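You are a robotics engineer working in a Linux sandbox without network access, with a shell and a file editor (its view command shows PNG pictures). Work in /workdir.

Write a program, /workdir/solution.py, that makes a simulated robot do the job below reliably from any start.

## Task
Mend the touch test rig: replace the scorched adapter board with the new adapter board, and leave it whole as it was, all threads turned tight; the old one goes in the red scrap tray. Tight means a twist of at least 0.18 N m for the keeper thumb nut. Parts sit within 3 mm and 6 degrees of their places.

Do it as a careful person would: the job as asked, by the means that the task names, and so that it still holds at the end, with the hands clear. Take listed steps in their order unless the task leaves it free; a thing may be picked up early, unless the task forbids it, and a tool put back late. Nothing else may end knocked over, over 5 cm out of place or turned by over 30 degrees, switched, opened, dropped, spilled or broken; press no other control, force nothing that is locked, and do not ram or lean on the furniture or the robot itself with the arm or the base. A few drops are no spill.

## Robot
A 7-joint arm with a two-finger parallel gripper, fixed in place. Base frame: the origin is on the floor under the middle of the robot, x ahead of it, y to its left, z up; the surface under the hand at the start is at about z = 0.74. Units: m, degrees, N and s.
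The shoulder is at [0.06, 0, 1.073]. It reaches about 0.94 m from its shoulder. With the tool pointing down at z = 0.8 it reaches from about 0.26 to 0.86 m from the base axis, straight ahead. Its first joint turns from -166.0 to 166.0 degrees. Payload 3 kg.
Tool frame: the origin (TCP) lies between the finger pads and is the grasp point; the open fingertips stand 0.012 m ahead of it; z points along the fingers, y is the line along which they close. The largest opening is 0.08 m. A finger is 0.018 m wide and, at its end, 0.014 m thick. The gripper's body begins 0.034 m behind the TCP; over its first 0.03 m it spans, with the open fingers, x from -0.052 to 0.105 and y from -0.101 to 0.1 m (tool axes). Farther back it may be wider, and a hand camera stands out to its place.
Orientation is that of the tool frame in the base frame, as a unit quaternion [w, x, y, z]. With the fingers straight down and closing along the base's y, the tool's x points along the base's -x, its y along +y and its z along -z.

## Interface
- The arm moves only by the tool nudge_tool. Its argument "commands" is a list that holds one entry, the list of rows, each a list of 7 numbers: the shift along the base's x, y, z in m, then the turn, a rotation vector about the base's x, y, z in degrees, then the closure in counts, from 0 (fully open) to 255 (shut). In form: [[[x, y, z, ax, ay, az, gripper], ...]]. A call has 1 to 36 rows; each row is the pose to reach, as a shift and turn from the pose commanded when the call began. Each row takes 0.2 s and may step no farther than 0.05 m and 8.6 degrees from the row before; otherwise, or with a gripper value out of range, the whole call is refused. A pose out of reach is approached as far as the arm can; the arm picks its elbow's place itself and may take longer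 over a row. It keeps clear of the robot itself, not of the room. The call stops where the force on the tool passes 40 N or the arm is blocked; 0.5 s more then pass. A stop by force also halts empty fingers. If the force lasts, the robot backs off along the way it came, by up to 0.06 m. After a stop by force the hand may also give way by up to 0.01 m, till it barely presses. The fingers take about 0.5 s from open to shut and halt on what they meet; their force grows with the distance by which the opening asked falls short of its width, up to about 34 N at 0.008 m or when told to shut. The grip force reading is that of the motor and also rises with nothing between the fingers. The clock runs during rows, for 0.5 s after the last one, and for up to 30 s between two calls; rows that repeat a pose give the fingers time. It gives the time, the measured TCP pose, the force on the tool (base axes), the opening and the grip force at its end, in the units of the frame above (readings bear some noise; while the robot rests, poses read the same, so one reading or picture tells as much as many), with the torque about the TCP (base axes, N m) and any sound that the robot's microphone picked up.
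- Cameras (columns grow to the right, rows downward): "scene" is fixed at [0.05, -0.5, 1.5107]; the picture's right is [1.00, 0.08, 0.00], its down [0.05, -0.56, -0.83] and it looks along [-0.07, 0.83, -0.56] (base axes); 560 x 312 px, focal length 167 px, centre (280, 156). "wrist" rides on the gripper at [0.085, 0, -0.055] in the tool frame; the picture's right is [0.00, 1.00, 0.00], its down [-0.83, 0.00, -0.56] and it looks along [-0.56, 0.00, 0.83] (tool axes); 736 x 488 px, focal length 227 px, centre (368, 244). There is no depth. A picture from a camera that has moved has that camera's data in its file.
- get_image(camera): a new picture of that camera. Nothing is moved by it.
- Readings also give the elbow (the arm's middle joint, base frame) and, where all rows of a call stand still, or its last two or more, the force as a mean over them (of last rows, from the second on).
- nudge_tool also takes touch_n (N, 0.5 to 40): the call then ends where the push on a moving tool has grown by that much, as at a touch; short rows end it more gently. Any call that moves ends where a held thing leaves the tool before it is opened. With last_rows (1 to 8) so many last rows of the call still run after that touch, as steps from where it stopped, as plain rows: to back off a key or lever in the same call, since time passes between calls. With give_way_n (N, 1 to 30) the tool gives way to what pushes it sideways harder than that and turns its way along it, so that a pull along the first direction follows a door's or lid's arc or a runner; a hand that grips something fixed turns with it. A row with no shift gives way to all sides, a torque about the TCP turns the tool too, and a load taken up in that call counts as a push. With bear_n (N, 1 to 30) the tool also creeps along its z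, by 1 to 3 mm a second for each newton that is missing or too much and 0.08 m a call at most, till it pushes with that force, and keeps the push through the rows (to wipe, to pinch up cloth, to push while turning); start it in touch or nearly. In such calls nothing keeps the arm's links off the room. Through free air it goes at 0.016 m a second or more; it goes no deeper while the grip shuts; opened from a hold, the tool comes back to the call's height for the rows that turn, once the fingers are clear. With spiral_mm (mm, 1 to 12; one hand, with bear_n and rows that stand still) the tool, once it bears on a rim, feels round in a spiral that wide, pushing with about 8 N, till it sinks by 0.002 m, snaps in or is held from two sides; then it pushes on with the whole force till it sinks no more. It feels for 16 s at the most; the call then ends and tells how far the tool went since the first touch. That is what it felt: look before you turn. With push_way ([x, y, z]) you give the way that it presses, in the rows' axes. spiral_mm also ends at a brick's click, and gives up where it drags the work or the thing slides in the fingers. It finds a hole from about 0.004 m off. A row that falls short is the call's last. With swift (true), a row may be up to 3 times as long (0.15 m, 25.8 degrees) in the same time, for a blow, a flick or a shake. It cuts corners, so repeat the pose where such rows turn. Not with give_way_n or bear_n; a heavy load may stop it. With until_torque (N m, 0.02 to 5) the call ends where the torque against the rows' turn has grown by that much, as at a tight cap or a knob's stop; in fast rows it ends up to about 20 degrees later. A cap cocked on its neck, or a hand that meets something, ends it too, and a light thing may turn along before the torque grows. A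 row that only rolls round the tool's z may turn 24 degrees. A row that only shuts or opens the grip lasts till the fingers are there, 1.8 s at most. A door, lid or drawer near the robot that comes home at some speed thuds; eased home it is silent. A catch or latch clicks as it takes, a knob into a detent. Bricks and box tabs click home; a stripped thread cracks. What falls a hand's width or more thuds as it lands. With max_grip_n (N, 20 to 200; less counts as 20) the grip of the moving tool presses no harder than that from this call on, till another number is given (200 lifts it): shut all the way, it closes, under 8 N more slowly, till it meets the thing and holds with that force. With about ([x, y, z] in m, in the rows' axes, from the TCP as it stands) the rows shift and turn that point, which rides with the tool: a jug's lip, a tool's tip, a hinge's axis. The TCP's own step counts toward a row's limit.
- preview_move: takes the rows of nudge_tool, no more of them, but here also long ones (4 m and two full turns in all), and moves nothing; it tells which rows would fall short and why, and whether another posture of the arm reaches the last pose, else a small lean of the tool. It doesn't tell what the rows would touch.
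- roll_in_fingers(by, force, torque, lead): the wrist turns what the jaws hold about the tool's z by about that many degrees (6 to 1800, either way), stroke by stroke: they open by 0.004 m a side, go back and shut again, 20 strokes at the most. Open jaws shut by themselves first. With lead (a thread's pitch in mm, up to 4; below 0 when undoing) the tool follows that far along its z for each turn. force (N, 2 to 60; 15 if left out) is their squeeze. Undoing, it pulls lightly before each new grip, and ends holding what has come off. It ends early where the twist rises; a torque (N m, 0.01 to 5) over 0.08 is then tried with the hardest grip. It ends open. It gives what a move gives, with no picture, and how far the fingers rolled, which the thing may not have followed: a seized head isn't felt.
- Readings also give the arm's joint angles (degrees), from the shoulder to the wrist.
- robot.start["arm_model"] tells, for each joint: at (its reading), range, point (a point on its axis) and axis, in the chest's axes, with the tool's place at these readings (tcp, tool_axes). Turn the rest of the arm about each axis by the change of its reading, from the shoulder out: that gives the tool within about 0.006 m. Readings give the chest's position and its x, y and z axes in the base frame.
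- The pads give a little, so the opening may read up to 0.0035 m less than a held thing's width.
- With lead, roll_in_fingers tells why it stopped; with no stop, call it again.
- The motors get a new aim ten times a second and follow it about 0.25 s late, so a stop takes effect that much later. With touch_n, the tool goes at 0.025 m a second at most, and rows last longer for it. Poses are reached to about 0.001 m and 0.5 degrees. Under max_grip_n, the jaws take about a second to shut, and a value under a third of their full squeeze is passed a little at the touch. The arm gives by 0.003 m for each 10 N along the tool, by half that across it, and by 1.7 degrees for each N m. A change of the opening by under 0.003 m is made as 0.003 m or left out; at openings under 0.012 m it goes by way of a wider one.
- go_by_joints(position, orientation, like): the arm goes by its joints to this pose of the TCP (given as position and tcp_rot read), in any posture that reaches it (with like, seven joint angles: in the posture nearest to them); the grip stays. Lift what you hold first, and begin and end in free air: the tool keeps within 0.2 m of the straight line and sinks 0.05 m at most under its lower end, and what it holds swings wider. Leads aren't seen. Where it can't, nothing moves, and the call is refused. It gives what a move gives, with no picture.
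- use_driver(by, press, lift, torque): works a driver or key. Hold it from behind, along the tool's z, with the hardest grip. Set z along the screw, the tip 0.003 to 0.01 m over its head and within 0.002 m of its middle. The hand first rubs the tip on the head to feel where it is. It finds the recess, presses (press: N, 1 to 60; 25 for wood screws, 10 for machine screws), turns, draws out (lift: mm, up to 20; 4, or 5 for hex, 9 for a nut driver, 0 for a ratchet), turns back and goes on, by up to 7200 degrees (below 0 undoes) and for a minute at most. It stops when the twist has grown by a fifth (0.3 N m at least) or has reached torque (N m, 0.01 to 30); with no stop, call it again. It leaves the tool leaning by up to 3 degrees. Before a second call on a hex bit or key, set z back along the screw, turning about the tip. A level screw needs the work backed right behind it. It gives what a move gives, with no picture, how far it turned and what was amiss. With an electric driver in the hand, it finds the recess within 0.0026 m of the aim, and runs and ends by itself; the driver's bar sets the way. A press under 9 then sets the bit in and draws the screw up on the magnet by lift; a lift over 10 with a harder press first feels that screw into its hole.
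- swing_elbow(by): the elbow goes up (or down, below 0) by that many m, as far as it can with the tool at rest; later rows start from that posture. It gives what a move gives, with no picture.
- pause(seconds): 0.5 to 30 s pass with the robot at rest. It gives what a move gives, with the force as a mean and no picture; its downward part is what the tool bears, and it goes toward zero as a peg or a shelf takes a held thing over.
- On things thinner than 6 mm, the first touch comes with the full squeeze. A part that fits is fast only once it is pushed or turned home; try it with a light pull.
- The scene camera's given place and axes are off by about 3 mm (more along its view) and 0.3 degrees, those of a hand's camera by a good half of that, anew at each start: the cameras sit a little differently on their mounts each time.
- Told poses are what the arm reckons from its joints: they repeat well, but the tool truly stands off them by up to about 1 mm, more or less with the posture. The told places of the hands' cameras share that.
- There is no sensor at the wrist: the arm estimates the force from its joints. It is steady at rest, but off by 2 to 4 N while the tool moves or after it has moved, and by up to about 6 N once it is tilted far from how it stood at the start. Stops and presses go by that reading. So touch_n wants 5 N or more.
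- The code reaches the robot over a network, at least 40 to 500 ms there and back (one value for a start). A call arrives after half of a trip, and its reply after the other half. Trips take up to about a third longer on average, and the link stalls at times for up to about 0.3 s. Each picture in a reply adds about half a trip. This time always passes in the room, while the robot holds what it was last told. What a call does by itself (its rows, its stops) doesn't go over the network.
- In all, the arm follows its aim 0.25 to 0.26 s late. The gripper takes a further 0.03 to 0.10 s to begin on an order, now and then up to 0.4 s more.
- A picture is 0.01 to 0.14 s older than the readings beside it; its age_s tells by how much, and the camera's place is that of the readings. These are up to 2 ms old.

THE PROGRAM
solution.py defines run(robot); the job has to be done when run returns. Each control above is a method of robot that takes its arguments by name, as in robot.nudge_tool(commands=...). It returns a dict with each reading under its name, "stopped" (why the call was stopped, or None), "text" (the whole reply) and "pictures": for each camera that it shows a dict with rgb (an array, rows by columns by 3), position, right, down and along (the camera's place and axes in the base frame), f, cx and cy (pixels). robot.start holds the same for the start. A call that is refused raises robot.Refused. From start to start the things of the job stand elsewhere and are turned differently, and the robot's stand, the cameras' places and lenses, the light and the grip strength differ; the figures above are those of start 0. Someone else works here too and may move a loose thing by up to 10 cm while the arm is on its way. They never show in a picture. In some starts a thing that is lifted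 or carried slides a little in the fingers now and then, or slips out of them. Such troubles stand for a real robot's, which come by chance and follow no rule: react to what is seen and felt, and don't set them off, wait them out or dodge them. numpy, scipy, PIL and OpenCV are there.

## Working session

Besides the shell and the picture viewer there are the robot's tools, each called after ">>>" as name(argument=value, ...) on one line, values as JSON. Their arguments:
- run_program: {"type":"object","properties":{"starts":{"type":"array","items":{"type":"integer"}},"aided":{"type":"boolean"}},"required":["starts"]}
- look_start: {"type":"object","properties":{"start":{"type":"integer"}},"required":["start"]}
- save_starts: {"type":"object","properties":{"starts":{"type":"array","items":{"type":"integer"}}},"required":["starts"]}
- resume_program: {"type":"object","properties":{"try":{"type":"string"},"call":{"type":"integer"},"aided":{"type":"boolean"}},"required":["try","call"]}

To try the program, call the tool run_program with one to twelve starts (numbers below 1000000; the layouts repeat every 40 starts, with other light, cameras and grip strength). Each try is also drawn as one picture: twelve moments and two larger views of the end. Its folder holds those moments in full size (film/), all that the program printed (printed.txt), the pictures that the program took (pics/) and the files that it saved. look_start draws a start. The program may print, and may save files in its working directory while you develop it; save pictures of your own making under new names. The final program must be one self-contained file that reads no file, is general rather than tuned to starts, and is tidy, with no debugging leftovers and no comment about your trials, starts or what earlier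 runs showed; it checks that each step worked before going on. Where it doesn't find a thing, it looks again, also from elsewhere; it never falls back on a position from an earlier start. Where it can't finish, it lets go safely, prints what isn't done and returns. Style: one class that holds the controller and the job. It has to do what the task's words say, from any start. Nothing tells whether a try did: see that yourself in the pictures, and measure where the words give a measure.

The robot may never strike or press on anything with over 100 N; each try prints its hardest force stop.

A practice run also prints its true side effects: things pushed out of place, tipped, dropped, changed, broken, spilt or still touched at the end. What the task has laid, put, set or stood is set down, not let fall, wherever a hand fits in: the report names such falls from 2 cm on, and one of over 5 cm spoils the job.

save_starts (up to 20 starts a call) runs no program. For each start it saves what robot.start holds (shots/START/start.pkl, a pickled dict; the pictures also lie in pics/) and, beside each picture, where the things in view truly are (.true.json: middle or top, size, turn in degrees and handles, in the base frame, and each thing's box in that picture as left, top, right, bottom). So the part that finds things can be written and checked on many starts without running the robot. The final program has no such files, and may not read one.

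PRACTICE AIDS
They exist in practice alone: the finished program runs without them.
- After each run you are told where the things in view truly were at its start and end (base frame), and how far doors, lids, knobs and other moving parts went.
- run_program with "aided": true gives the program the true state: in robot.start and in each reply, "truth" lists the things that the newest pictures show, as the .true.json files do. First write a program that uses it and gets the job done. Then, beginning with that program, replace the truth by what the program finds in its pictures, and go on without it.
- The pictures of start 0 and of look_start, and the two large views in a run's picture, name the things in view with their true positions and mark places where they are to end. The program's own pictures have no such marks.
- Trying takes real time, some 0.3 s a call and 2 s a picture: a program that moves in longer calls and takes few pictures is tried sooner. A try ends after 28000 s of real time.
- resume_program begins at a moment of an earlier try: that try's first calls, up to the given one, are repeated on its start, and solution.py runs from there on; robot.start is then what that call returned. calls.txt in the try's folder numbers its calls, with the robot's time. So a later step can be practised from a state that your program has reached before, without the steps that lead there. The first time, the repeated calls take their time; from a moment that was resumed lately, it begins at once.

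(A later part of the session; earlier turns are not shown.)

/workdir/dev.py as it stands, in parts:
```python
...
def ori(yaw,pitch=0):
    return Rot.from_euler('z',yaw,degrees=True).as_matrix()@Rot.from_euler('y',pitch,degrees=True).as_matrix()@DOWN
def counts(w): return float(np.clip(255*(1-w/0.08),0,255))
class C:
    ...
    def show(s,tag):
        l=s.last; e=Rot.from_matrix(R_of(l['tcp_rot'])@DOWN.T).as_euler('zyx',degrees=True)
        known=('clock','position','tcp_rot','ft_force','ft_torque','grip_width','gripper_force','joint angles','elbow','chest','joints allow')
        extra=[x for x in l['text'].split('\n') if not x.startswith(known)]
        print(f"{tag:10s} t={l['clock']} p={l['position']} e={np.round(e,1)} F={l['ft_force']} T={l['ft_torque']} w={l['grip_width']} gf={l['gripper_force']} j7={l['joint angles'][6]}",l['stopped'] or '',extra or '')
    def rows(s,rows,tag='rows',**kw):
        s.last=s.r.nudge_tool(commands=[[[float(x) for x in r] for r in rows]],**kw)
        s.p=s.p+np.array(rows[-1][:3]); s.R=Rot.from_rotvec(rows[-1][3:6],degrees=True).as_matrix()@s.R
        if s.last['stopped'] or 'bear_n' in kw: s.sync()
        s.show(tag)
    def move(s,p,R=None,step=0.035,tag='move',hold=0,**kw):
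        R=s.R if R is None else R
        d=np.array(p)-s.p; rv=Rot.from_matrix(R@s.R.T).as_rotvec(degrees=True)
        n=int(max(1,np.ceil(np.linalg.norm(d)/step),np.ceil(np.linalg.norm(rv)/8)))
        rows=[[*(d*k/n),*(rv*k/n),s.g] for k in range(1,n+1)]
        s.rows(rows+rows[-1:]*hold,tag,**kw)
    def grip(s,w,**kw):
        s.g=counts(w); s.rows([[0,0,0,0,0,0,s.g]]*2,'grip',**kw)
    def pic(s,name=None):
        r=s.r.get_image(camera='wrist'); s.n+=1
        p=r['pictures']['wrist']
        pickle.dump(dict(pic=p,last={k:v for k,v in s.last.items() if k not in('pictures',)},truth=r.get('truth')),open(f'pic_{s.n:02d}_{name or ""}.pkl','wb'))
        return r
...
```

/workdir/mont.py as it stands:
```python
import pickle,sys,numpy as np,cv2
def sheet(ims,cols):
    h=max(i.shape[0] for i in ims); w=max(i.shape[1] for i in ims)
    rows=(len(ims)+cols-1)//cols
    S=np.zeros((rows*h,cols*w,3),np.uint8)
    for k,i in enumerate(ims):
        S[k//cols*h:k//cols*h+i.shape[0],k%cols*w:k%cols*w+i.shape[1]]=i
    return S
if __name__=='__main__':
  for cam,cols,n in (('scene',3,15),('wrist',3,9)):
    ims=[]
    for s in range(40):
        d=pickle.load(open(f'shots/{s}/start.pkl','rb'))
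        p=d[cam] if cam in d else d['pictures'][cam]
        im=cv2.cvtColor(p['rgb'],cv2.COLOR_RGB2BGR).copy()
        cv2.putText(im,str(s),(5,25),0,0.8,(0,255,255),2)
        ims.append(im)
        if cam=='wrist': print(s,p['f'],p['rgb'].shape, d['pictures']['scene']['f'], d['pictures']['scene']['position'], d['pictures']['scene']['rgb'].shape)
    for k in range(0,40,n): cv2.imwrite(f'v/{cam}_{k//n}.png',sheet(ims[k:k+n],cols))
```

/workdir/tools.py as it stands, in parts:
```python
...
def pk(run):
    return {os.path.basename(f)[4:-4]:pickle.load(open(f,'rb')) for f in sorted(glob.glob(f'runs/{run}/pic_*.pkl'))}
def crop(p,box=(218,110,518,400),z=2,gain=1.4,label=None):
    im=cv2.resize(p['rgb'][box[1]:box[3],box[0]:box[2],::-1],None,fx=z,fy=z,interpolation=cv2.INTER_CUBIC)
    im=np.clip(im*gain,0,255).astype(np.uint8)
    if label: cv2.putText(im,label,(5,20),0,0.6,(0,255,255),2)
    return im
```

View /workdir/v/a.png

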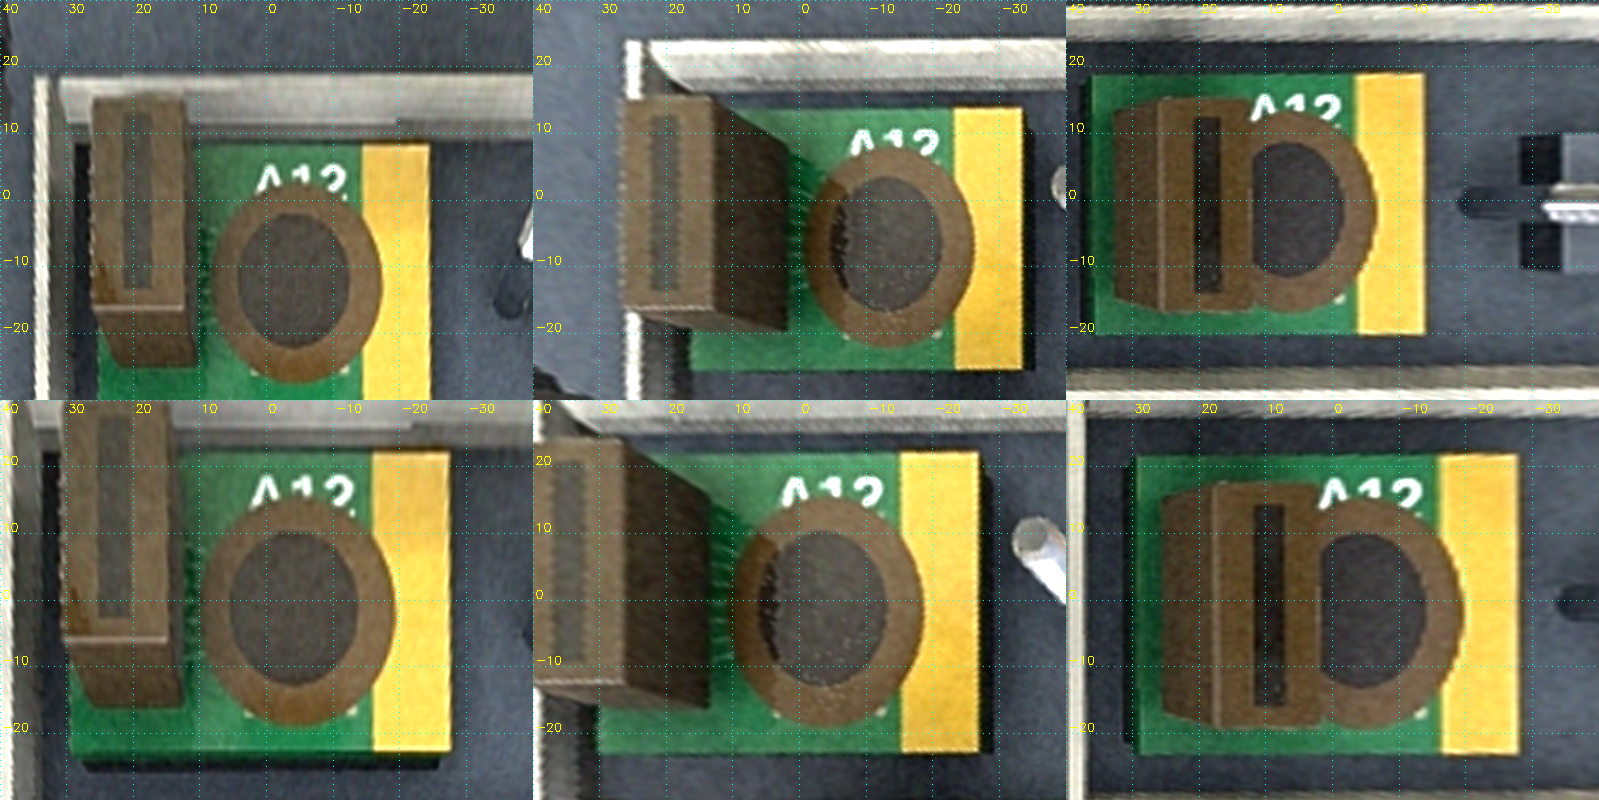

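>>> resume_program(try="007_start0", call=96, aided=true)

```text
start 0: the program ran to its end; ended at 344 s after 32 calls; force stops 0; side effects: none; picture: runs/008_start0/film.png
truly, at the start (base frame, m): new adapter board middle [0.606, 0.488, 0.749], turned -41.0 degrees; keeper bar middle [0.664, 0.062, 0.786], turned -90.0 degrees; keeper thumb nut middle [0.664, 0.061, 0.798], turned -90.0 degrees; clear guard middle [0.664, 0.085, 0.802], turned -90.0 degrees; scorched adapter board middle [0.664, 0.105, 0.785], turned -90.0 degrees; red scrap tray top [0.654, -0.2, 0.744], turned -90.0 degrees
truly, at the end (base frame, m): new adapter board middle [0.606, 0.488, 0.749], turned -41.0 degrees; keeper bar middle [0.64, -0.081, 0.744], turned -89.0 degrees; keeper thumb nut middle [0.56, -0.081, 0.747], turned 91.0 degrees; clear guard middle [0.48, 0.084, 0.765], turned -90.0 degrees; scorched adapter board middle [0.653, -0.2, 0.753], turned -90.0 degrees; red scrap tray top [0.654, -0.2, 0.744], turned -90.0 degrees; test rig leaflet middle [0.912, 0.165, 0.873], turned -107.0 degrees; red scrap tray middle [0.654, -0.2, 0.752], turned -90.0 degrees
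49], 'size': [0.056, 0.044, 0.018], 'yaw': -90.0, 'tilt': 0, 'foot_top_z': [0.84, 0.858]}
move       t=317.3 p=[0.6547, -0.1808, 0.8599] e=[-0.1 -0.2 -0.2] F=[0.1, 0.3, -0.8] T=[0.09, 0.09, 0.06] w=0.0131 gf=33.7 j7=-15.4  
move       t=319.0 p=[0.6544, -0.1815, 0.7799] e=[-0.1 -0.2 -0.2] F=[-0.1, -0.1, -0.6] T=[0.19, -0.11, 0.03] w=0.0131 gf=33.8 j7=-13.9  
move       t=321.7 p=[0.6543, -0.1813, 0.7644] e=[-0.1 -0.2 -0.2] F=[-0.5, -0.2, 0.5] T=[0.14, 0.03, 0.15] w=0.0131 gf=34.0 j7=-13.8 stopped in row 10: the force on the tool changed by as much as was asked; the commanded pose now lies on the row's line, as far along as the tool got ["stopped in row 10: the force on the tool changed by as much as was asked; the commanded pose now lies on the row's line, as far along as the tool got"]
grip       t=323.0 p=[0.6543, -0.1813, 0.7644] e=[-0.1 -0.2 -0.2] F=[-0.4, -0.3, 0.3] T=[0.15, 0.01, 0.15] w=0.0261 gf=0.0 j7=-13.8  ['mean force: [-0.41, -0.23, 0.33]']
move       t=324.1 p=[0.6534, -0.1811, 0.8204] e=[-0.1 -0.2 -0.2] F=[1.1, 0.0, 0.7] T=[0.18, 0.23, -0.01] w=0.0261 gf=0.0 j7=-14.3  
      {'name': 'scorched adapter board', 'centre': [0.653, -0.2, 0.753], 'size': [0.056, 0.044, 0.018], 'yaw': -90.0, 'tilt': 0, 'foot_top_z': [0.744, 0.762]}
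move       t=325.5 p=[0.6536, -0.1813, 0.8592] e=[-0.1 -0.2 -0.2] F=[-1.2, -0.3, -1.5] T=[0.1, -0.31, 0.04] w=0.0261 gf=0.1 j7=-14.6  
grip       t=326.8 p=[0.6538, -0.1814, 0.8595] e=[-0.1 -0.2 -0.2] F=[-1.0, 0.1, -1.2] T=[0.06, -0.23, 0.05] w=0.0694 gf=0.2 j7=-14.6  ['mean force: [-1.09, 0.05, -1.21]']
move       t=329.2 p=[0.6641, 0.0999, 0.8599] e=[0.1 0.2 0.1] F=[1.6, 0.1, -1.3] T=[0.3, 0.13, -0.06] w=0.0694 gf=0.0 j7=13.3  
move       t=332.3 p=[0.6641, 0.0901, 0.8151] e=[-89.8  -0.1   0.2] F=[-0.9, -0.9, -1.9] T=[0.22, -0.16, 0.07] w=0.0694 gf=0.0 j7=92.5  
move       t=334.5 p=[0.6641, 0.0903, 0.8151] e=[-44.8   0.   -0.1] F=[-0.2, 0.9, -2.8] T=[0.09, -0.06, -0.12] w=0.0694 gf=0.0 j7=54.0  
move       t=336.7 p=[0.6641, 0.0898, 0.8149] e=[-0.   0.2  0.1] F=[-0.3, 0.8, -1.4] T=[0.06, 0.02, 0.06] w=0.0694 gf=0.1 j7=14.3  
move       t=338.9 p=[0.6641, 0.0902, 0.8149] e=[45.4  0.3 -0.2] F=[-2.0, -1.3, 0.0] T=[0.24, -0.24, -0.11] w=0.0694 gf=0.0 j7=-25.5  
move       t=341.1 p=[0.6642, 0.0898, 0.8151] e=[90.3  0.1 -0.2] F=[-0.6, 0.8, -0.9] T=[0.16, -0.01, -0.11] w=0.0694 gf=0.1 j7=-65.3  
move       t=344.4 p=[0.6639, 0.0901, 0.8699] e=[-0.1  0.1  0.3] F=[1.4, 0.6, 0.2] T=[0.1, 0.11, -0.24] w=0.0694 gf=0.0 j7=13.3
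```

```bash
cd /workdir; head -9 runs/008_start0/printed.txt | cut -c1-190; tail -1 runs/008_start0/calls.txt; python3 -c "
from tools import *
P=pk('008_start0'); print(list(P))
cv2.imwrite('v/a.png',sheet([crop(v['pic'],box=(238,160,498,380),z=2.2,label=k) for k,v in P.items() if k[:2] in ('03','04','07','08','10','11')],3))
"
```

```text
move       t=305.0 p=[0.6644, 0.1232, 0.8297] e=[-0.  -0.2 -0.2] F=[-0.2, -1.0, -1.3] T=[0.23, -0.1, -0.09] w=0.0696 gf=0.1 j7=16.5  
grip       t=306.3 p=[0.6645, 0.1237, 0.8297] e=[-0.1 -0.2 -0.2] F=[-0.2, -1.3, -1.4] T=[0.28, -0.16, -0.1] w=0.0256 gf=0.0 j7=16.6  ['mean force: [-0.18, -1.25, -1.41]']
move       t=309.0 p=[0.6645, 0.124, 0.7963] e=[-0.1 -0.2 -0.2] F=[-0.8, 0.4, -0.1] T=[0.19, -0.05, -0.02] w=0.0256 gf=0.0 j7=17.1  
grip       t=310.8 p=[0.6645, 0.124, 0.7965] e=[-0.1 -0.2 -0.2] F=[-0.7, 0.6, -0.1] T=[0.17, -0.03, 0.0] w=0.0131 gf=34.5 j7=17.1  ['mean force: [-0.76, 0.46, -0.26]']
move       t=313.2 p=[0.6648, 0.1241, 0.809] e=[-0.1 -0.2 -0.2] F=[0.2, 0.1, -1.0] T=[0.21, -0.04, -0.11] w=0.0131 gf=33.9 j7=16.9  
      {'name': 'scorched adapter board', 'centre': [0.664, 0.105, 0.798], 'size': [0.056, 0.044, 0.018], 'yaw': -90.0, 'tilt': 0, 'foot_top_z': [0.789, 0.807]}
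move       t=314.5 p=[0.6641, 0.1241, 0.8603] e=[-0.1 -0.2 -0.2] F=[-0.7, -1.0, -0.1] T=[0.19, -0.07, 0.07] w=0.0131 gf=33.8 j7=16.1  
      {'name': 'scorched adapter board', 'centre': [0.664, 0.105, 0.849], 'size': [0.056, 0.044, 0.018], 'yaw': -90.0, 'tilt': 0, 'foot_top_z': [0.84, 0.858]}
move       t=317.3 p=[0.6547, -0.1808, 0.8599] e=[-0.1 -0.2 -0.2] F=[0.1, 0.3, -0.8] T=[0.09, 0.09, 0.06] w=0.0131 gf=33.7 j7=-15.4  
128 344.4 s nudge_tool
['01_old', '02_old_open', '03_old_held', '04_old_up', '05_old_up', '06_tray', '07_old_down', '08_bare', '09_bare', '10_bare', '11_bare', '12_bare']
```

View /workdir/v/a.png

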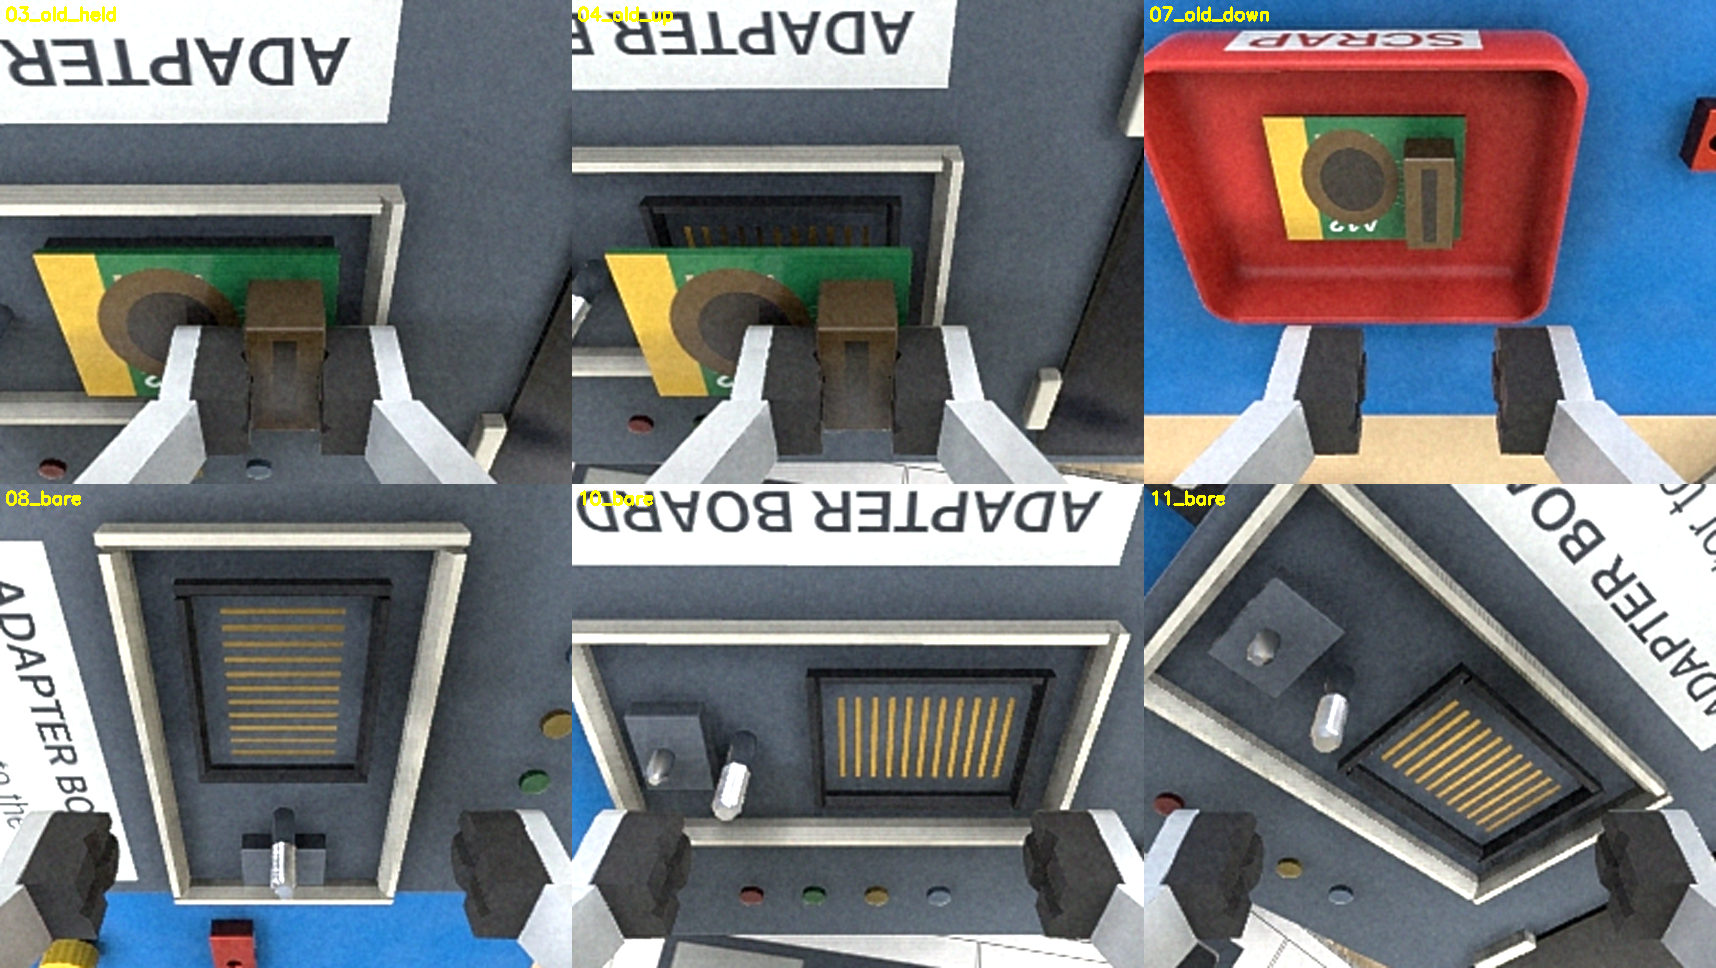

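```bash
cd /workdir; cat > solution.py <<'E'
import sys; sys.path.insert(0,'/workdir')
from dev import *
def tr(r,key):
    for x in r['truth']:
        if key in x['name']: print('     ',{k:v for k,v in x.items() if k in('centre','yaw','tilt','foot_top_z')})
def run(robot):
    c=C(robot,counts(0.07))
    a=np.radians(-41); g=np.array([0.606,0.489])-0.018*np.array([np.cos(a),np.sin(a)])
    c.move([*g,0.87],ori(49)); c.move([*g,0.80]); c.grip(0.03); c.pic('new')
    c.move([*g,0.7605],step=0.004,touch_n=8); c.pic('new_open')
    c.grip(0); c.pic('new_held')
    c.move([*g,0.87],step=0.02); c.move([0.664,0.1245,0.87],ori(0)); c.move([0.664,0.1245,0.81],step=0.02); tr(c.pic('new_over'),'new')
    c.move([0.664,0.1245,0.79],step=0.001,touch_n=8); tr(c.pic('new_in'),'new')
    c.rows([[0,0,0,0,0,0,255]]*8,'bear',bear_n=15); tr(c.pic('new_in'),'new')
    c.grip(0.026); c.move([0.664,0.1245,0.86]); tr(c.pic('new_in'),'new')
    # bar
    c.grip(0.04); c.move([0.64,-0.080,0.86],ori(90)); c.move([0.64,-0.080,0.78]); c.move([0.64,-0.080,0.7535],step=0.004); c.grip(0)
    c.move([0.64,-0.08,0.86]); c.move([0.664,0.062,0.86]); c.move([0.664,0.062,0.82]); tr(c.pic('bar_over'),'bar')
    c.move([0.664,0.062,0.79],step=0.001,touch_n=8); tr(c.pic('bar_in'),'bar')
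    c.grip(0.034); c.move([0.664,0.062,0.86]); tr(c.pic('bar_in'),'bar')
    # nut
    c.grip(0.045); c.move([0.56,-0.080,0.86],ori(0)); c.move([0.56,-0.080,0.78]); c.move([0.56,-0.080,0.755],step=0.004); c.grip(0)
    c.move([0.56,-0.08,0.86]); c.move([0.664,0.062,0.86]); c.move([0.664,0.062,0.825]); tr(c.pic('nut_over'),'nut')
    c.move([0.664,0.062,0.80],step=0.001,touch_n=6); tr(c.pic('nut_on'),'nut')
E
```

```text
(no output)
```

>>> resume_program(try="008_start0", call=128, aided=true)

```text
start 0: the program ran to its end; ended at 413 s after 44 calls; force stops 1, the hardest at 40 N; side effects: rig nut is still touched; picture: runs/009_start0/film.png
truly, at the start (base frame, m): new adapter board middle [0.606, 0.488, 0.749], turned -41.0 degrees; keeper bar middle [0.664, 0.062, 0.786], turned -90.0 degrees; keeper thumb nut middle [0.664, 0.061, 0.798], turned -90.0 degrees; clear guard middle [0.664, 0.085, 0.802], turned -90.0 degrees; scorched adapter board middle [0.664, 0.105, 0.785], turned -90.0 degrees; red scrap tray top [0.654, -0.2, 0.744], turned -90.0 degrees
truly, at the end (base frame, m): new adapter board middle [0.664, 0.105, 0.785], turned -90.0 degrees; keeper bar middle [0.664, 0.061, 0.786], turned -90.0 degrees; keeper thumb nut middle [0.664, 0.061, 0.804], turned 91.0 degrees; clear guard middle [0.48, 0.084, 0.765], turned -90.0 degrees; scorched adapter board middle [0.653, -0.2, 0.753], turned -90.0 degrees; red scrap tray top [0.654, -0.2, 0.744], turned -90.0 degrees; test rig leaflet middle [0.912, 0.165, 0.873], turned -107.0 degrees; red scrap tray middle [0.654, -0.2, 0.752], turned -90.0 degrees; orange stock carton middle [0.979, -0.26, 0.791], turned -89.0 degrees
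[0.23, -0.07, 0.01] w=0.0342 gf=0.0 j7=-68.9  ['mean force: [-1.5, -0.75, -0.78]', 'stops so far: 1, the hardest at 40 N']
move       t=394.7 p=[0.6637, 0.0611, 0.8603] e=[90.4 -0.1 -0.1] F=[0.2, -2.3, -2.1] T=[0.45, 0.02, 0.02] w=0.0342 gf=0.1 j7=-71.8  ['stops so far: 1, the hardest at 40 N']
      {'centre': [0.664, 0.061, 0.786], 'yaw': -90.0, 'tilt': 0, 'foot_top_z': [0.782, 0.791]}
grip       t=396.3 p=[0.664, 0.0614, 0.86] e=[90.4  0.  -0. ] F=[0.5, -2.4, -2.1] T=[0.44, 0.03, -0.03] w=0.0453 gf=0.1 j7=-71.8  ['mean force: [0.46, -2.36, -2.07]', 'stops so far: 1, the hardest at 40 N']
move       t=399.4 p=[0.5602, -0.0809, 0.8598] e=[-0.1  0.3  0.2] F=[-0.7, -0.6, -0.2] T=[0.25, 0.08, -0.03] w=0.0453 gf=0.2 j7=-6.3  ['stops so far: 1, the hardest at 40 N']
move       t=400.6 p=[0.5596, -0.0812, 0.7797] e=[0.1 0.5 0.2] F=[0.2, 0.8, -0.3] T=[0.04, 0.05, 0.06] w=0.0453 gf=0.0 j7=-4.0  ['stops so far: 1, the hardest at 40 N']
move       t=402.7 p=[0.5603, -0.0806, 0.755] e=[0.1 0.5 0.2] F=[-1.7, 1.5, -0.6] T=[0.05, -0.19, 0.06] w=0.0453 gf=0.0 j7=-3.4  ['stops so far: 1, the hardest at 40 N']
grip       t=404.0 p=[0.5603, -0.0806, 0.7551] e=[0.1 0.5 0.2] F=[-1.8, 1.6, -0.7] T=[0.03, -0.18, 0.06] w=0.0253 gf=33.9 j7=-3.4  ['mean force: [-1.78, 1.51, -0.67]', 'stops so far: 1, the hardest at 40 N']
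move       t=405.3 p=[0.5593, -0.0804, 0.8601] e=[0.1 0.1 0.1] F=[-1.6, -2.3, -2.1] T=[0.44, -0.15, 0.06] w=0.0253 gf=34.4 j7=-6.5  ['stops so far: 1, the hardest at 40 N']
move       t=407.2 p=[0.6642, 0.0612, 0.8593] e=[ 0.1  0.1 -0. ] F=[-0.9, -1.6, -0.7] T=[0.23, -0.19, 0.01] w=0.0253 gf=34.1 j7=10.7  ['stops so far: 1, the hardest at 40 N']
move       t=408.3 p=[0.6641, 0.0616, 0.8256] e=[0.2 0.  0.1] F=[-1.3, -0.8, -2.7] T=[0.36, -0.16, -0.03] w=0.0253 gf=33.7 j7=12.1  ['stops so far: 1, the hardest at 40 N']
      {'centre': [0.664, 0.06, 0.818], 'yaw': 91.0, 'tilt': 0, 'foot_top_z': [0.81, 0.825]}
move       t=412.2 p=[0.6643, 0.0619, 0.8118] e=[0.1 0.1 0.1] F=[-0.3, 0.1, -1.4] T=[0.15, -0.01, 0.06] w=0.0253 gf=33.9 j7=12.4 stopped in row 15: the force on the tool changed by as much as was asked; the commanded pose now lies on the row's line, as far along as the tool got ['stops so far: 1, the hardest at 40 N', "stopped in row 15: the force on the tool changed by as much as was asked; the commanded pose now lies on the row's line, as far along as the tool got"]
      {'centre': [0.664, 0.061, 0.804], 'yaw': 91.0, 'tilt': 0, 'foot_top_z': [0.797, 0.812]}
```

```bash
cd /workdir; sed "s/'stops so far[^']*'//" runs/009_start0/printed.txt | head -30| cut -c1-250; tail -2 runs/009_start0/calls.txt
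```

```text
move       t=348.2 p=[0.5939, 0.5002, 0.8702] e=[49.2 -0.2 -0.2] F=[-1.2, -0.6, -0.9] T=[0.34, -0.18, -0.06] w=0.0694 gf=0.1 j7=4.8  
move       t=350.1 p=[0.5932, 0.5003, 0.8004] e=[49.2 -0.2 -0.2] F=[-1.4, -0.2, -0.9] T=[0.23, -0.18, -0.1] w=0.0694 gf=0.0 j7=5.5  
grip       t=351.4 p=[0.5929, 0.5011, 0.8006] e=[49.2 -0.2 -0.2] F=[-1.3, -0.2, -1.1] T=[0.21, -0.14, -0.08] w=0.0294 gf=0.0 j7=5.5  ['mean force: [-1.41, -0.26, -1.11]']
move       t=354.3 p=[0.593, 0.5005, 0.7602] e=[49.2 -0.2 -0.2] F=[-1.1, 1.2, -0.1] T=[0.15, -0.07, 0.12] w=0.0294 gf=0.0 j7=5.7  
grip       t=355.9 p=[0.593, 0.5004, 0.7603] e=[49.2 -0.2 -0.2] F=[-1.0, 1.3, -0.1] T=[0.15, -0.09, 0.12] w=0.0131 gf=33.8 j7=5.7  ['mean force: [-1.05, 1.19, -0.16]']
move       t=358.1 p=[0.5927, 0.4999, 0.8699] e=[49.2 -0.2 -0.2] F=[-1.5, -1.1, 1.3] T=[0.23, -0.15, 0.17] w=0.0131 gf=34.0 j7=4.4  
move       t=361.0 p=[0.6646, 0.1243, 0.8705] e=[ 0.2 -0.  -0.3] F=[0.2, -2.3, -0.3] T=[0.47, -0.03, -0.04] w=0.0131 gf=34.1 j7=17.3  
move       t=362.3 p=[0.6646, 0.1242, 0.8104] e=[ 0.2 -0.  -0.3] F=[-0.9, -0.1, -1.1] T=[0.14, -0.26, 0.12] w=0.0131 gf=34.3 j7=18.5  
      {'centre': [0.664, 0.105, 0.799], 'yaw': -90.0, 'tilt': 0, 'foot_top_z': [0.79, 0.808]}
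move       t=367.1 p=[0.6648, 0.1241, 0.7963] e=[ 0.2  0.1 -0.3] F=[-1.1, 1.1, 0.1] T=[0.1, -0.13, -0.04] w=0.0131 gf=34.2 j7=18.7 stopped in row 19: the force on the tool changed by as much as was asked; the commanded pose now lies on the row's line
      {'centre': [0.664, 0.105, 0.785], 'yaw': -90.0, 'tilt': 0, 'foot_top_z': [0.776, 0.794]}
bear       t=369.7 p=[0.665, 0.1243, 0.7961] e=[ 0.   0.  -0.5] F=[-4.1, 0.4, 12.8] T=[0.02, 0.0, -0.14] w=0.0131 gf=34.3 j7=18.9  ['mean force: [-6.53, 0.1, 13.74]']
      {'centre': [0.664, 0.105, 0.785], 'yaw': -90.0, 'tilt': 0, 'foot_top_z': [0.776, 0.794]}
grip       t=371.8 p=[0.6649, 0.1244, 0.7962] e=[ 0.1 -0.  -0.5] F=[-0.8, 1.0, -0.6] T=[0.07, 0.02, -0.02] w=0.0261 gf=0.1 j7=18.9  ['mean force: [-0.88, 0.95, -0.33]']
move       t=372.9 p=[0.6632, 0.1243, 0.8529] e=[ 0.1 -0.1 -0.5] F=[-0.5, 0.7, -1.3] T=[0.21, -0.08, 0.04] w=0.0261 gf=0.0 j7=17.7  
      {'centre': [0.664, 0.105, 0.785], 'yaw': -90.0, 'tilt': 0, 'foot_top_z': [0.776, 0.794]}
grip       t=374.4 p=[0.6635, 0.1245, 0.8529] e=[ 0.1 -0.  -0.5] F=[-0.5, 0.7, -0.6] T=[0.19, -0.07, 0.02] w=0.0402 gf=0.0 j7=17.7  ['mean force: [-0.49, 0.63, -0.59]']
move       t=377.5 p=[0.6396, -0.0798, 0.853] e=[90.5  0.2 -0.2] F=[1.1, 0.8, 0.2] T=[0.06, 0.14, 0.1] w=0.0402 gf=0.1 j7=-85.9  
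move       t=378.8 p=[0.64, -0.0801, 0.7731] e=[90.3  0.3 -0.3] F=[0.4, 0.1, -1.7] T=[0.24, 0.05, 0.04] w=0.0402 gf=0.1 j7=-82.0  
move       t=380.9 p=[0.6401, -0.0794, 0.7524] e=[90.3 -0.  -0.2] F=[-5.3, -0.2, 10.0] T=[0.36, -0.12, 0.11] w=0.0394 gf=0.0 j7=-81.2  
grip       t=381.8 p=[0.6406, -0.0799, 0.753] e=[90.5 -0.2  0. ] F=[-1.4, -0.4, -2.3] T=[0.11, -0.05, -0.08] w=0.0347 gf=0.1 j7=-81.5 stopped in row 1: the force on the tool passed its limit at 40 N (the readings are from after the stop); the command
move       t=383.2 p=[0.64, -0.0797, 0.8592] e=[90.4  0.  -0. ] F=[-1.3, -0.4, -1.1] T=[0.34, 0.09, 0.01] w=0.0194 gf=34.3 j7=-86.4  []
move       t=384.9 p=[0.6636, 0.062, 0.8593] e=[90.4 -0.  -0.2] F=[-0.7, -1.2, -3.6] T=[0.31, -0.04, 0.01] w=0.0194 gf=33.5 j7=-71.5  []
move       t=386.0 p=[0.6641, 0.0628, 0.8198] e=[90.4 -0.2  0. ] F=[-0.8, 0.5, -1.6] T=[0.1, -0.16, -0.17] w=0.0194 gf=33.6 j7=-69.8  []
      {'centre': [0.664, 0.061, 0.808], 'yaw': -90.0, 'tilt': 0, 'foot_top_z': [0.804, 0.813]}
move       t=392.3 p=[0.6641, 0.063, 0.7973] e=[90.4  0.  -0. ] F=[-1.8, -0.1, 0.0] T=[0.21, -0.05, 0.0] w=0.0194 gf=34.3 j7=-69.0 stopped in row 26: the force on the tool changed by as much as was asked; the commanded pose now lies on the row's line
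      {'centre': [0.664, 0.061, 0.786], 'yaw': -90.0, 'tilt': 0, 'foot_top_z': [0.782, 0.791]}
grip       t=393.6 p=[0.6641, 0.063, 0.7973] e=[90.4  0.  -0. ] F=[-1.6, -0.9, -0.8] T=[0.23, -0.07, 0.01] w=0.0342 gf=0.0 j7=-68.9  ['mean force: [-1.5, -0.75, -0.78]', ]
move       t=394.7 p=[0.6637, 0.0611, 0.8603] e=[90.4 -0.1 -0.1] F=[0.2, -2.3, -2.1] T=[0.45, 0.02, 0.02] w=0.0342 gf=0.1 j7=-71.8  []
      {'centre': [0.664, 0.061, 0.786], 'yaw': -90.0, 'tilt': 0, 'foot_top_z': [0.782, 0.791]}
171 412.2 s nudge_tool
172 412.4 s get_image
```

```bash
cd /workdir; cat > solution.py <<'E'
import sys; sys.path.insert(0,'/workdir')
from dev import *
def tr(r,key):
    for x in r['truth']:
        if key in x['name']: print('     ',{k:v for k,v in x.items() if k in('centre','yaw','tilt','foot_top_z')})
def turn(c,by,dz,step=20,tag='turn',**kw):
    n=int(np.ceil(abs(by)/step))
    c.rows([[0,0,dz*k/n,0,0,by*k/n,c.g] for k in range(1,n+1)],tag,**kw)
def run(robot):
    c=C(robot,255)
    turn(c,90,0); tr(c.pic(),'nut')
    c.move(c.p+[0,0,-0.0015]); tr(c.pic(),'nut')
    turn(c,-180,-0.0005,step=12); tr(c.pic(),'nut')
    c.move(c.p+[0,0,0.0035],hold=2,tag='pull'); tr(c.pic(),'nut')
    c.move(c.p+[0,0,-0.002],hold=2); 
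    for k in range(14):
        c.grip(0.036); turn(c,180,0,step=22.5); c.grip(0)
        turn(c,-180,-0.0005,step=12,until_torque=0.2,tag='TIGHT'); st=c.last['stopped']; tr(c.pic(),'nut')
        if st: break
E
sed -i "s/'chest','joints allow')/'chest','joints allow','stops so far','mean force','stopped')/" dev.py
```

```text
(no output)
```

>>> resume_program(try="009_start0", call=171, aided=true)

```text
start 0: the program ran to its end; ended at 477 s after 39 calls; force stops 1, the hardest at 40 N; side effects: rig nut is still touched; picture: runs/010_start0/film.png
truly, at the start (base frame, m): new adapter board middle [0.606, 0.488, 0.749], turned -41.0 degrees; keeper bar middle [0.664, 0.062, 0.786], turned -90.0 degrees; keeper thumb nut middle [0.664, 0.061, 0.798], turned -90.0 degrees; clear guard middle [0.664, 0.085, 0.802], turned -90.0 degrees; scorched adapter board middle [0.664, 0.105, 0.785], turned -90.0 degrees; red scrap tray top [0.654, -0.2, 0.744], turned -90.0 degrees
truly, at the end (base frame, m): new adapter board middle [0.664, 0.105, 0.785], turned -90.0 degrees; keeper bar middle [0.664, 0.061, 0.786], turned -90.0 degrees; keeper thumb nut middle [0.664, 0.061, 0.801], turned -25.0 degrees; clear guard middle [0.48, 0.084, 0.765], turned -90.0 degrees; scorched adapter board middle [0.653, -0.2, 0.753], turned -90.0 degrees; red scrap tray top [0.654, -0.2, 0.744], turned -90.0 degrees; test rig leaflet middle [0.912, 0.165, 0.873], turned -107.0 degrees; red scrap tray middle [0.654, -0.2, 0.752], turned -90.0 degrees
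rn       t=443.3 p=[0.6641, 0.0618, 0.8102] e=[90.3  0.  -0. ] F=[0.0, 1.0, -3.4] T=[0.13, -0.06, -0.08] w=0.0362 gf=0.0 j7=-67.2  
grip       t=444.6 p=[0.6637, 0.0616, 0.8105] e=[90.1  0.1 -0.1] F=[0.0, 0.8, -2.8] T=[0.14, 0.02, 0.03] w=0.0251 gf=33.9 j7=-67.1  
TIGHT      t=448.3 p=[0.6638, 0.0621, 0.8098] e=[-90.3  -0.1   0.1] F=[-2.2, 4.1, -0.5] T=[0.18, -0.2, 0.01] w=0.0251 gf=33.8 j7=90.8  
      {'centre': [0.664, 0.061, 0.802], 'yaw': 92.0, 'tilt': 0, 'foot_top_z': [0.795, 0.81]}
grip       t=450.7 p=[0.6638, 0.0621, 0.8098] e=[-90.6  -0.    0.2] F=[-2.1, -0.2, -0.5] T=[0.27, -0.37, -0.02] w=0.0362 gf=0.1 j7=91.2  
turn       t=452.9 p=[0.664, 0.0618, 0.8099] e=[90.4 -0.1 -0.2] F=[0.9, 0.6, -2.4] T=[0.04, 0.06, -0.01] w=0.0362 gf=0.1 j7=-67.6  
grip       t=454.2 p=[0.6639, 0.0617, 0.8095] e=[90.  -0.1 -0.2] F=[1.2, 0.2, -2.0] T=[0.12, 0.12, -0.07] w=0.0253 gf=33.7 j7=-67.4  
TIGHT      t=459.1 p=[0.6639, 0.0622, 0.8089] e=[-90.4   0.1   0.2] F=[-0.6, 2.9, -0.3] T=[0.38, -0.14, 0.04] w=0.0253 gf=34.2 j7=90.2  
      {'centre': [0.664, 0.061, 0.802], 'yaw': -88.0, 'tilt': 0, 'foot_top_z': [0.794, 0.809]}
grip       t=460.7 p=[0.664, 0.0614, 0.8089] e=[-89.8   0.1   0.2] F=[-0.9, -1.1, -0.5] T=[0.29, -0.17, -0.14] w=0.0362 gf=0.1 j7=89.8  
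turn       t=463.0 p=[0.6638, 0.0613, 0.8092] e=[90.5  0.1 -0.1] F=[-1.3, 0.6, -0.5] T=[0.18, -0.12, -0.02] w=0.0362 gf=0.0 j7=-67.3  
grip       t=464.2 p=[0.6639, 0.0613, 0.8092] e=[90.3  0.1 -0.2] F=[-0.1, -0.1, 0.0] T=[0.21, -0.07, 0.02] w=0.0251 gf=34.3 j7=-67.1  
TIGHT      t=467.9 p=[0.6638, 0.0623, 0.809] e=[-90.3  -0.1   0.2] F=[0.2, 2.8, -1.0] T=[0.15, 0.0, -0.04] w=0.0251 gf=33.9 j7=89.7  
      {'centre': [0.664, 0.061, 0.801], 'yaw': 91.0, 'tilt': 0, 'foot_top_z': [0.794, 0.809]}
grip       t=469.5 p=[0.6639, 0.0613, 0.809] e=[-89.8  -0.1   0.2] F=[-0.7, -0.1, -1.9] T=[0.07, -0.08, 0.08] w=0.0362 gf=0.0 j7=89.2  
turn       t=471.8 p=[0.6637, 0.0618, 0.809] e=[90.4 -0.  -0.2] F=[-0.6, 0.9, -0.9] T=[0.04, -0.07, -0.1] w=0.0362 gf=0.0 j7=-67.6  
grip       t=473.1 p=[0.6639, 0.0612, 0.8091] e=[90.2 -0.  -0.2] F=[-0.5, 1.0, -1.3] T=[-0.03, -0.08, -0.01] w=0.0251 gf=34.3 j7=-67.5  
TIGHT      t=476.2 p=[0.6632, 0.0621, 0.8087] e=[-25.8   0.2   0.1] F=[-3.0, -0.2, 1.3] T=[0.34, -0.41, 0.0] w=0.0251 gf=33.8 j7=34.3 stopped in row 11: the torque grew by the amount asked; the commanded pose is now the measured one 
      {'centre': [0.664, 0.061, 0.801], 'yaw': -25.0, 'tilt': 0, 'foot_top_z': [0.793, 0.808]}
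```

```bash
cd /workdir; head -16 runs/010_start0/printed.txt | cut -c1-200; tail -2 runs/010_start0/calls.txt; cat > solution.py <<'E'
import sys; sys.path.insert(0,'/workdir')
from dev import *
def tr(r,key):
    for x in r['truth']:
        if key in x['name']: print('     ',{k:v for k,v in x.items() if k in('centre','yaw','tilt','foot_top_z')})
def turn(c,by,dz,step=20,tag='turn',**kw):
    n=int(np.ceil(abs(by)/step))
    c.rows([[0,0,dz*k/n,0,0,by*k/n,c.g] for k in range(1,n+1)],tag,**kw)
def run(robot):
    c=C(robot,255)
    for k in range(14):
        c.grip(0.036); c.move(c.p,ori(75)); c.grip(0)
        turn(c,-150,-0.0004,step=12,until_torque=0.4,tag='TIGHT'); st=c.last['stopped']; tr(c.pic(),'nut')
        if st: break
    c.grip(0.036); c.move(c.p,ori(45)); c.grip(0)
    for k in range(25):
        turn(c,-2,0,tag='inc'); 
        if k%3==0: tr(c.pic(),'nut')
E
```

```text
turn       t=413.9 p=[0.6638, 0.0611, 0.8122] e=[89.5 -0.   0.2] F=[-0.4, -1.5, -1.1] T=[0.27, -0.11, -0.19] w=0.0253 gf=33.7 j7=-66.6  
      {'centre': [0.664, 0.061, 0.804], 'yaw': 93.0, 'tilt': 0, 'foot_top_z': [0.797, 0.812]}
move       t=415.1 p=[0.6638, 0.0611, 0.8122] e=[89.6 -0.   0.2] F=[-2.3, -1.8, 3.1] T=[0.29, -0.07, -0.14] w=0.0251 gf=33.9 j7=-66.7  
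      {'centre': [0.664, 0.061, 0.804], 'yaw': 93.0, 'tilt': 0, 'foot_top_z': [0.797, 0.812]}
turn       t=419.0 p=[0.6638, 0.0624, 0.8116] e=[-89.6  -0.1   0.1] F=[-0.5, 1.4, 2.1] T=[0.11, 0.12, -0.04] w=0.0251 gf=34.2 j7=90.5  
      {'centre': [0.664, 0.061, 0.804], 'yaw': -86.0, 'tilt': 0, 'foot_top_z': [0.796, 0.811]}
pull       t=420.6 p=[0.6638, 0.0624, 0.8116] e=[-89.6  -0.2   0. ] F=[2.8, 1.6, -6.1] T=[0.14, 0.04, 0.0] w=0.0251 gf=34.0 j7=90.5  
      {'centre': [0.664, 0.061, 0.804], 'yaw': -86.0, 'tilt': 0, 'foot_top_z': [0.796, 0.811]}
move       t=422.1 p=[0.6638, 0.0624, 0.8116] e=[-89.6  -0.2   0. ] F=[0.8, 2.2, -2.3] T=[0.12, 0.09, 0.01] w=0.0251 gf=34.1 j7=90.5  
grip       t=423.4 p=[0.664, 0.0615, 0.8117] e=[-90.2  -0.2  -0. ] F=[1.4, 0.2, -1.8] T=[0.18, 0.04, -0.01] w=0.0362 gf=0.0 j7=90.9  
turn       t=425.7 p=[0.6639, 0.0619, 0.8117] e=[90.6 -0.2  0. ] F=[-0.5, 1.8, 1.0] T=[-0.09, -0.2, 0.11] w=0.0362 gf=0.0 j7=-67.2  
grip       t=427.0 p=[0.664, 0.0615, 0.8116] e=[90.2 -0.1 -0.1] F=[0.1, 1.5, 0.5] T=[0.0, -0.11, 0.1] w=0.0251 gf=34.1 j7=-66.9  
TIGHT      t=430.7 p=[0.6637, 0.062, 0.8109] e=[-90.3  -0.    0.2] F=[-2.7, 5.2, -0.7] T=[0.04, -0.25, -0.04] w=0.0251 gf=34.3 j7=91.3  
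      {'centre': [0.664, 0.061, 0.803], 'yaw': 93.0, 'tilt': 0, 'foot_top_z': [0.796, 0.811]}
grip       t=432.0 p=[0.6639, 0.0614, 0.8108] e=[-90.    0.    0.2] F=[-1.1, 1.8, -1.1] T=[-0.07, -0.12, -0.05] w=0.0362 gf=0.2 j7=91.0  
turn       t=434.3 p=[0.6639, 0.061, 0.8107] e=[90.6 -0.  -0.3] F=[-1.9, -0.1, -1.6] T=[0.17, -0.22, 0.06] w=0.0362 gf=0.1 j7=-67.6  
209 476.2 s nudge_tool
210 476.4 s get_image
```

>>> resume_program(try="010_start0", call=209, aided=true)

```text
start 0: the program ran to its end; ended at 581 s after 72 calls; force stops 0; side effects: rig nut is still touched; picture: runs/011_start0/film.png
truly, at the start (base frame, m): new adapter board middle [0.606, 0.488, 0.749], turned -41.0 degrees; keeper bar middle [0.664, 0.062, 0.786], turned -90.0 degrees; keeper thumb nut middle [0.664, 0.061, 0.798], turned -90.0 degrees; clear guard middle [0.664, 0.085, 0.802], turned -90.0 degrees; scorched adapter board middle [0.664, 0.105, 0.785], turned -90.0 degrees; red scrap tray top [0.654, -0.2, 0.744], turned -90.0 degrees
truly, at the end (base frame, m): new adapter board middle [0.664, 0.105, 0.785], turned -90.0 degrees; keeper bar middle [0.664, 0.061, 0.786], turned -90.0 degrees; keeper thumb nut middle [0.664, 0.061, 0.798], turned 42.0 degrees; clear guard middle [0.48, 0.084, 0.765], turned -90.0 degrees; scorched adapter board middle [0.653, -0.2, 0.753], turned -90.0 degrees; red scrap tray top [0.654, -0.2, 0.744], turned -90.0 degrees; test rig leaflet middle [0.912, 0.165, 0.873], turned -107.0 degrees; red scrap tray middle [0.654, -0.2, 0.752], turned -90.0 degrees; orange stock carton middle [0.979, -0.26, 0.791], turned -89.0 degrees
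: 45.0, 'tilt': 0, 'foot_top_z': [0.791, 0.806]}
inc        t=566.8 p=[0.6642, 0.0619, 0.8055] e=[23.9  0.  -0. ] F=[1.8, -0.3, -2.3] T=[0.16, 0.06, 0.34] w=0.025 gf=33.9 j7=-9.2  
inc        t=567.6 p=[0.6645, 0.0621, 0.8051] e=[21.9 -0.1 -0.1] F=[2.6, -0.5, -2.4] T=[0.13, 0.21, 0.48] w=0.025 gf=34.1 j7=-7.3  
inc        t=569.3 p=[0.6644, 0.062, 0.8052] e=[19.5 -0.  -0.1] F=[1.4, 1.4, -3.4] T=[-0.01, 0.23, 0.27] w=0.0251 gf=34.3 j7=-5.2  
      {'centre': [0.664, 0.061, 0.798], 'yaw': 44.0, 'tilt': 0, 'foot_top_z': [0.791, 0.806]}
inc        t=570.5 p=[0.6645, 0.062, 0.8053] e=[17.9 -0.1  0.1] F=[2.0, 0.4, -3.6] T=[0.14, 0.0, 0.46] w=0.0253 gf=34.5 j7=-4.1  
inc        t=571.3 p=[0.6644, 0.062, 0.8053] e=[15.5 -0.1  0. ] F=[2.9, 0.6, -4.0] T=[0.19, 0.13, 0.2] w=0.0253 gf=34.3 j7=-1.9  
inc        t=572.2 p=[0.6645, 0.062, 0.8053] e=[13.9 -0.2  0. ] F=[2.3, -0.7, -3.2] T=[0.06, 0.25, 0.28] w=0.0253 gf=34.0 j7=-0.5  
      {'centre': [0.664, 0.061, 0.798], 'yaw': 43.0, 'tilt': 0, 'foot_top_z': [0.791, 0.806]}
inc        t=573.4 p=[0.6645, 0.062, 0.8054] e=[11.9 -0.2 -0.1] F=[2.4, -0.9, -1.8] T=[0.27, 0.29, 0.2] w=0.0253 gf=33.8 j7=1.4  
inc        t=574.2 p=[0.6645, 0.0619, 0.8054] e=[ 9.9 -0.2 -0.1] F=[1.3, 0.8, -2.3] T=[0.0, 0.05, 0.27] w=0.0253 gf=34.2 j7=3.1  
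inc        t=575.1 p=[0.6645, 0.0619, 0.8055] e=[ 7.8 -0.2 -0.1] F=[-0.7, 0.7, -1.0] T=[0.06, -0.04, -0.01] w=0.0253 gf=34.4 j7=5.0  
      {'centre': [0.664, 0.061, 0.798], 'yaw': 42.0, 'tilt': 0, 'foot_top_z': [0.791, 0.806]}
inc        t=576.4 p=[0.6646, 0.0619, 0.8056] e=[ 5.5 -0.2  0.4] F=[-0.2, 0.0, -1.8] T=[0.38, -0.14, 0.07] w=0.025 gf=33.7 j7=6.5  
inc        t=577.3 p=[0.6644, 0.0618, 0.8057] e=[ 3.6 -0.2  0.4] F=[-1.8, -0.6, -0.9] T=[0.14, -0.16, -0.05] w=0.0248 gf=34.2 j7=8.1  
inc        t=578.1 p=[0.6645, 0.0618, 0.8059] e=[ 1.5 -0.3  0.1] F=[0.6, -0.3, -0.7] T=[0.32, -0.01, -0.03] w=0.0246 gf=33.6 j7=10.2  
      {'centre': [0.664, 0.061, 0.798], 'yaw': 42.0, 'tilt': 0, 'foot_top_z': [0.791, 0.806]}
inc        t=579.3 p=[0.6647, 0.0618, 0.806] e=[-0.3  0.2  0. ] F=[0.3, 0.0, 0.5] T=[0.08, 0.02, 0.15] w=0.0246 gf=33.7 j7=11.7  
inc        t=580.2 p=[0.6646, 0.0618, 0.806] e=[-2.3 -0.1 -0. ] F=[0.2, -0.5, -0.4] T=[0.21, -0.05, 0.3] w=0.0246 gf=33.1 j7=13.5  
inc        t=581.1 p=[0.6646, 0.0618, 0.8061] e=[-4.4 -0.1 -0.1] F=[-0.3, -1.1, -1.1] T=[0.27, -0.17, 0.37] w=0.0246 gf=33.6 j7=15.4  
      {'centre': [0.664, 0.061, 0.798], 'yaw': 42.0, 'tilt': 0, 'foot_top_z': [0.791, 0.806]}
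```

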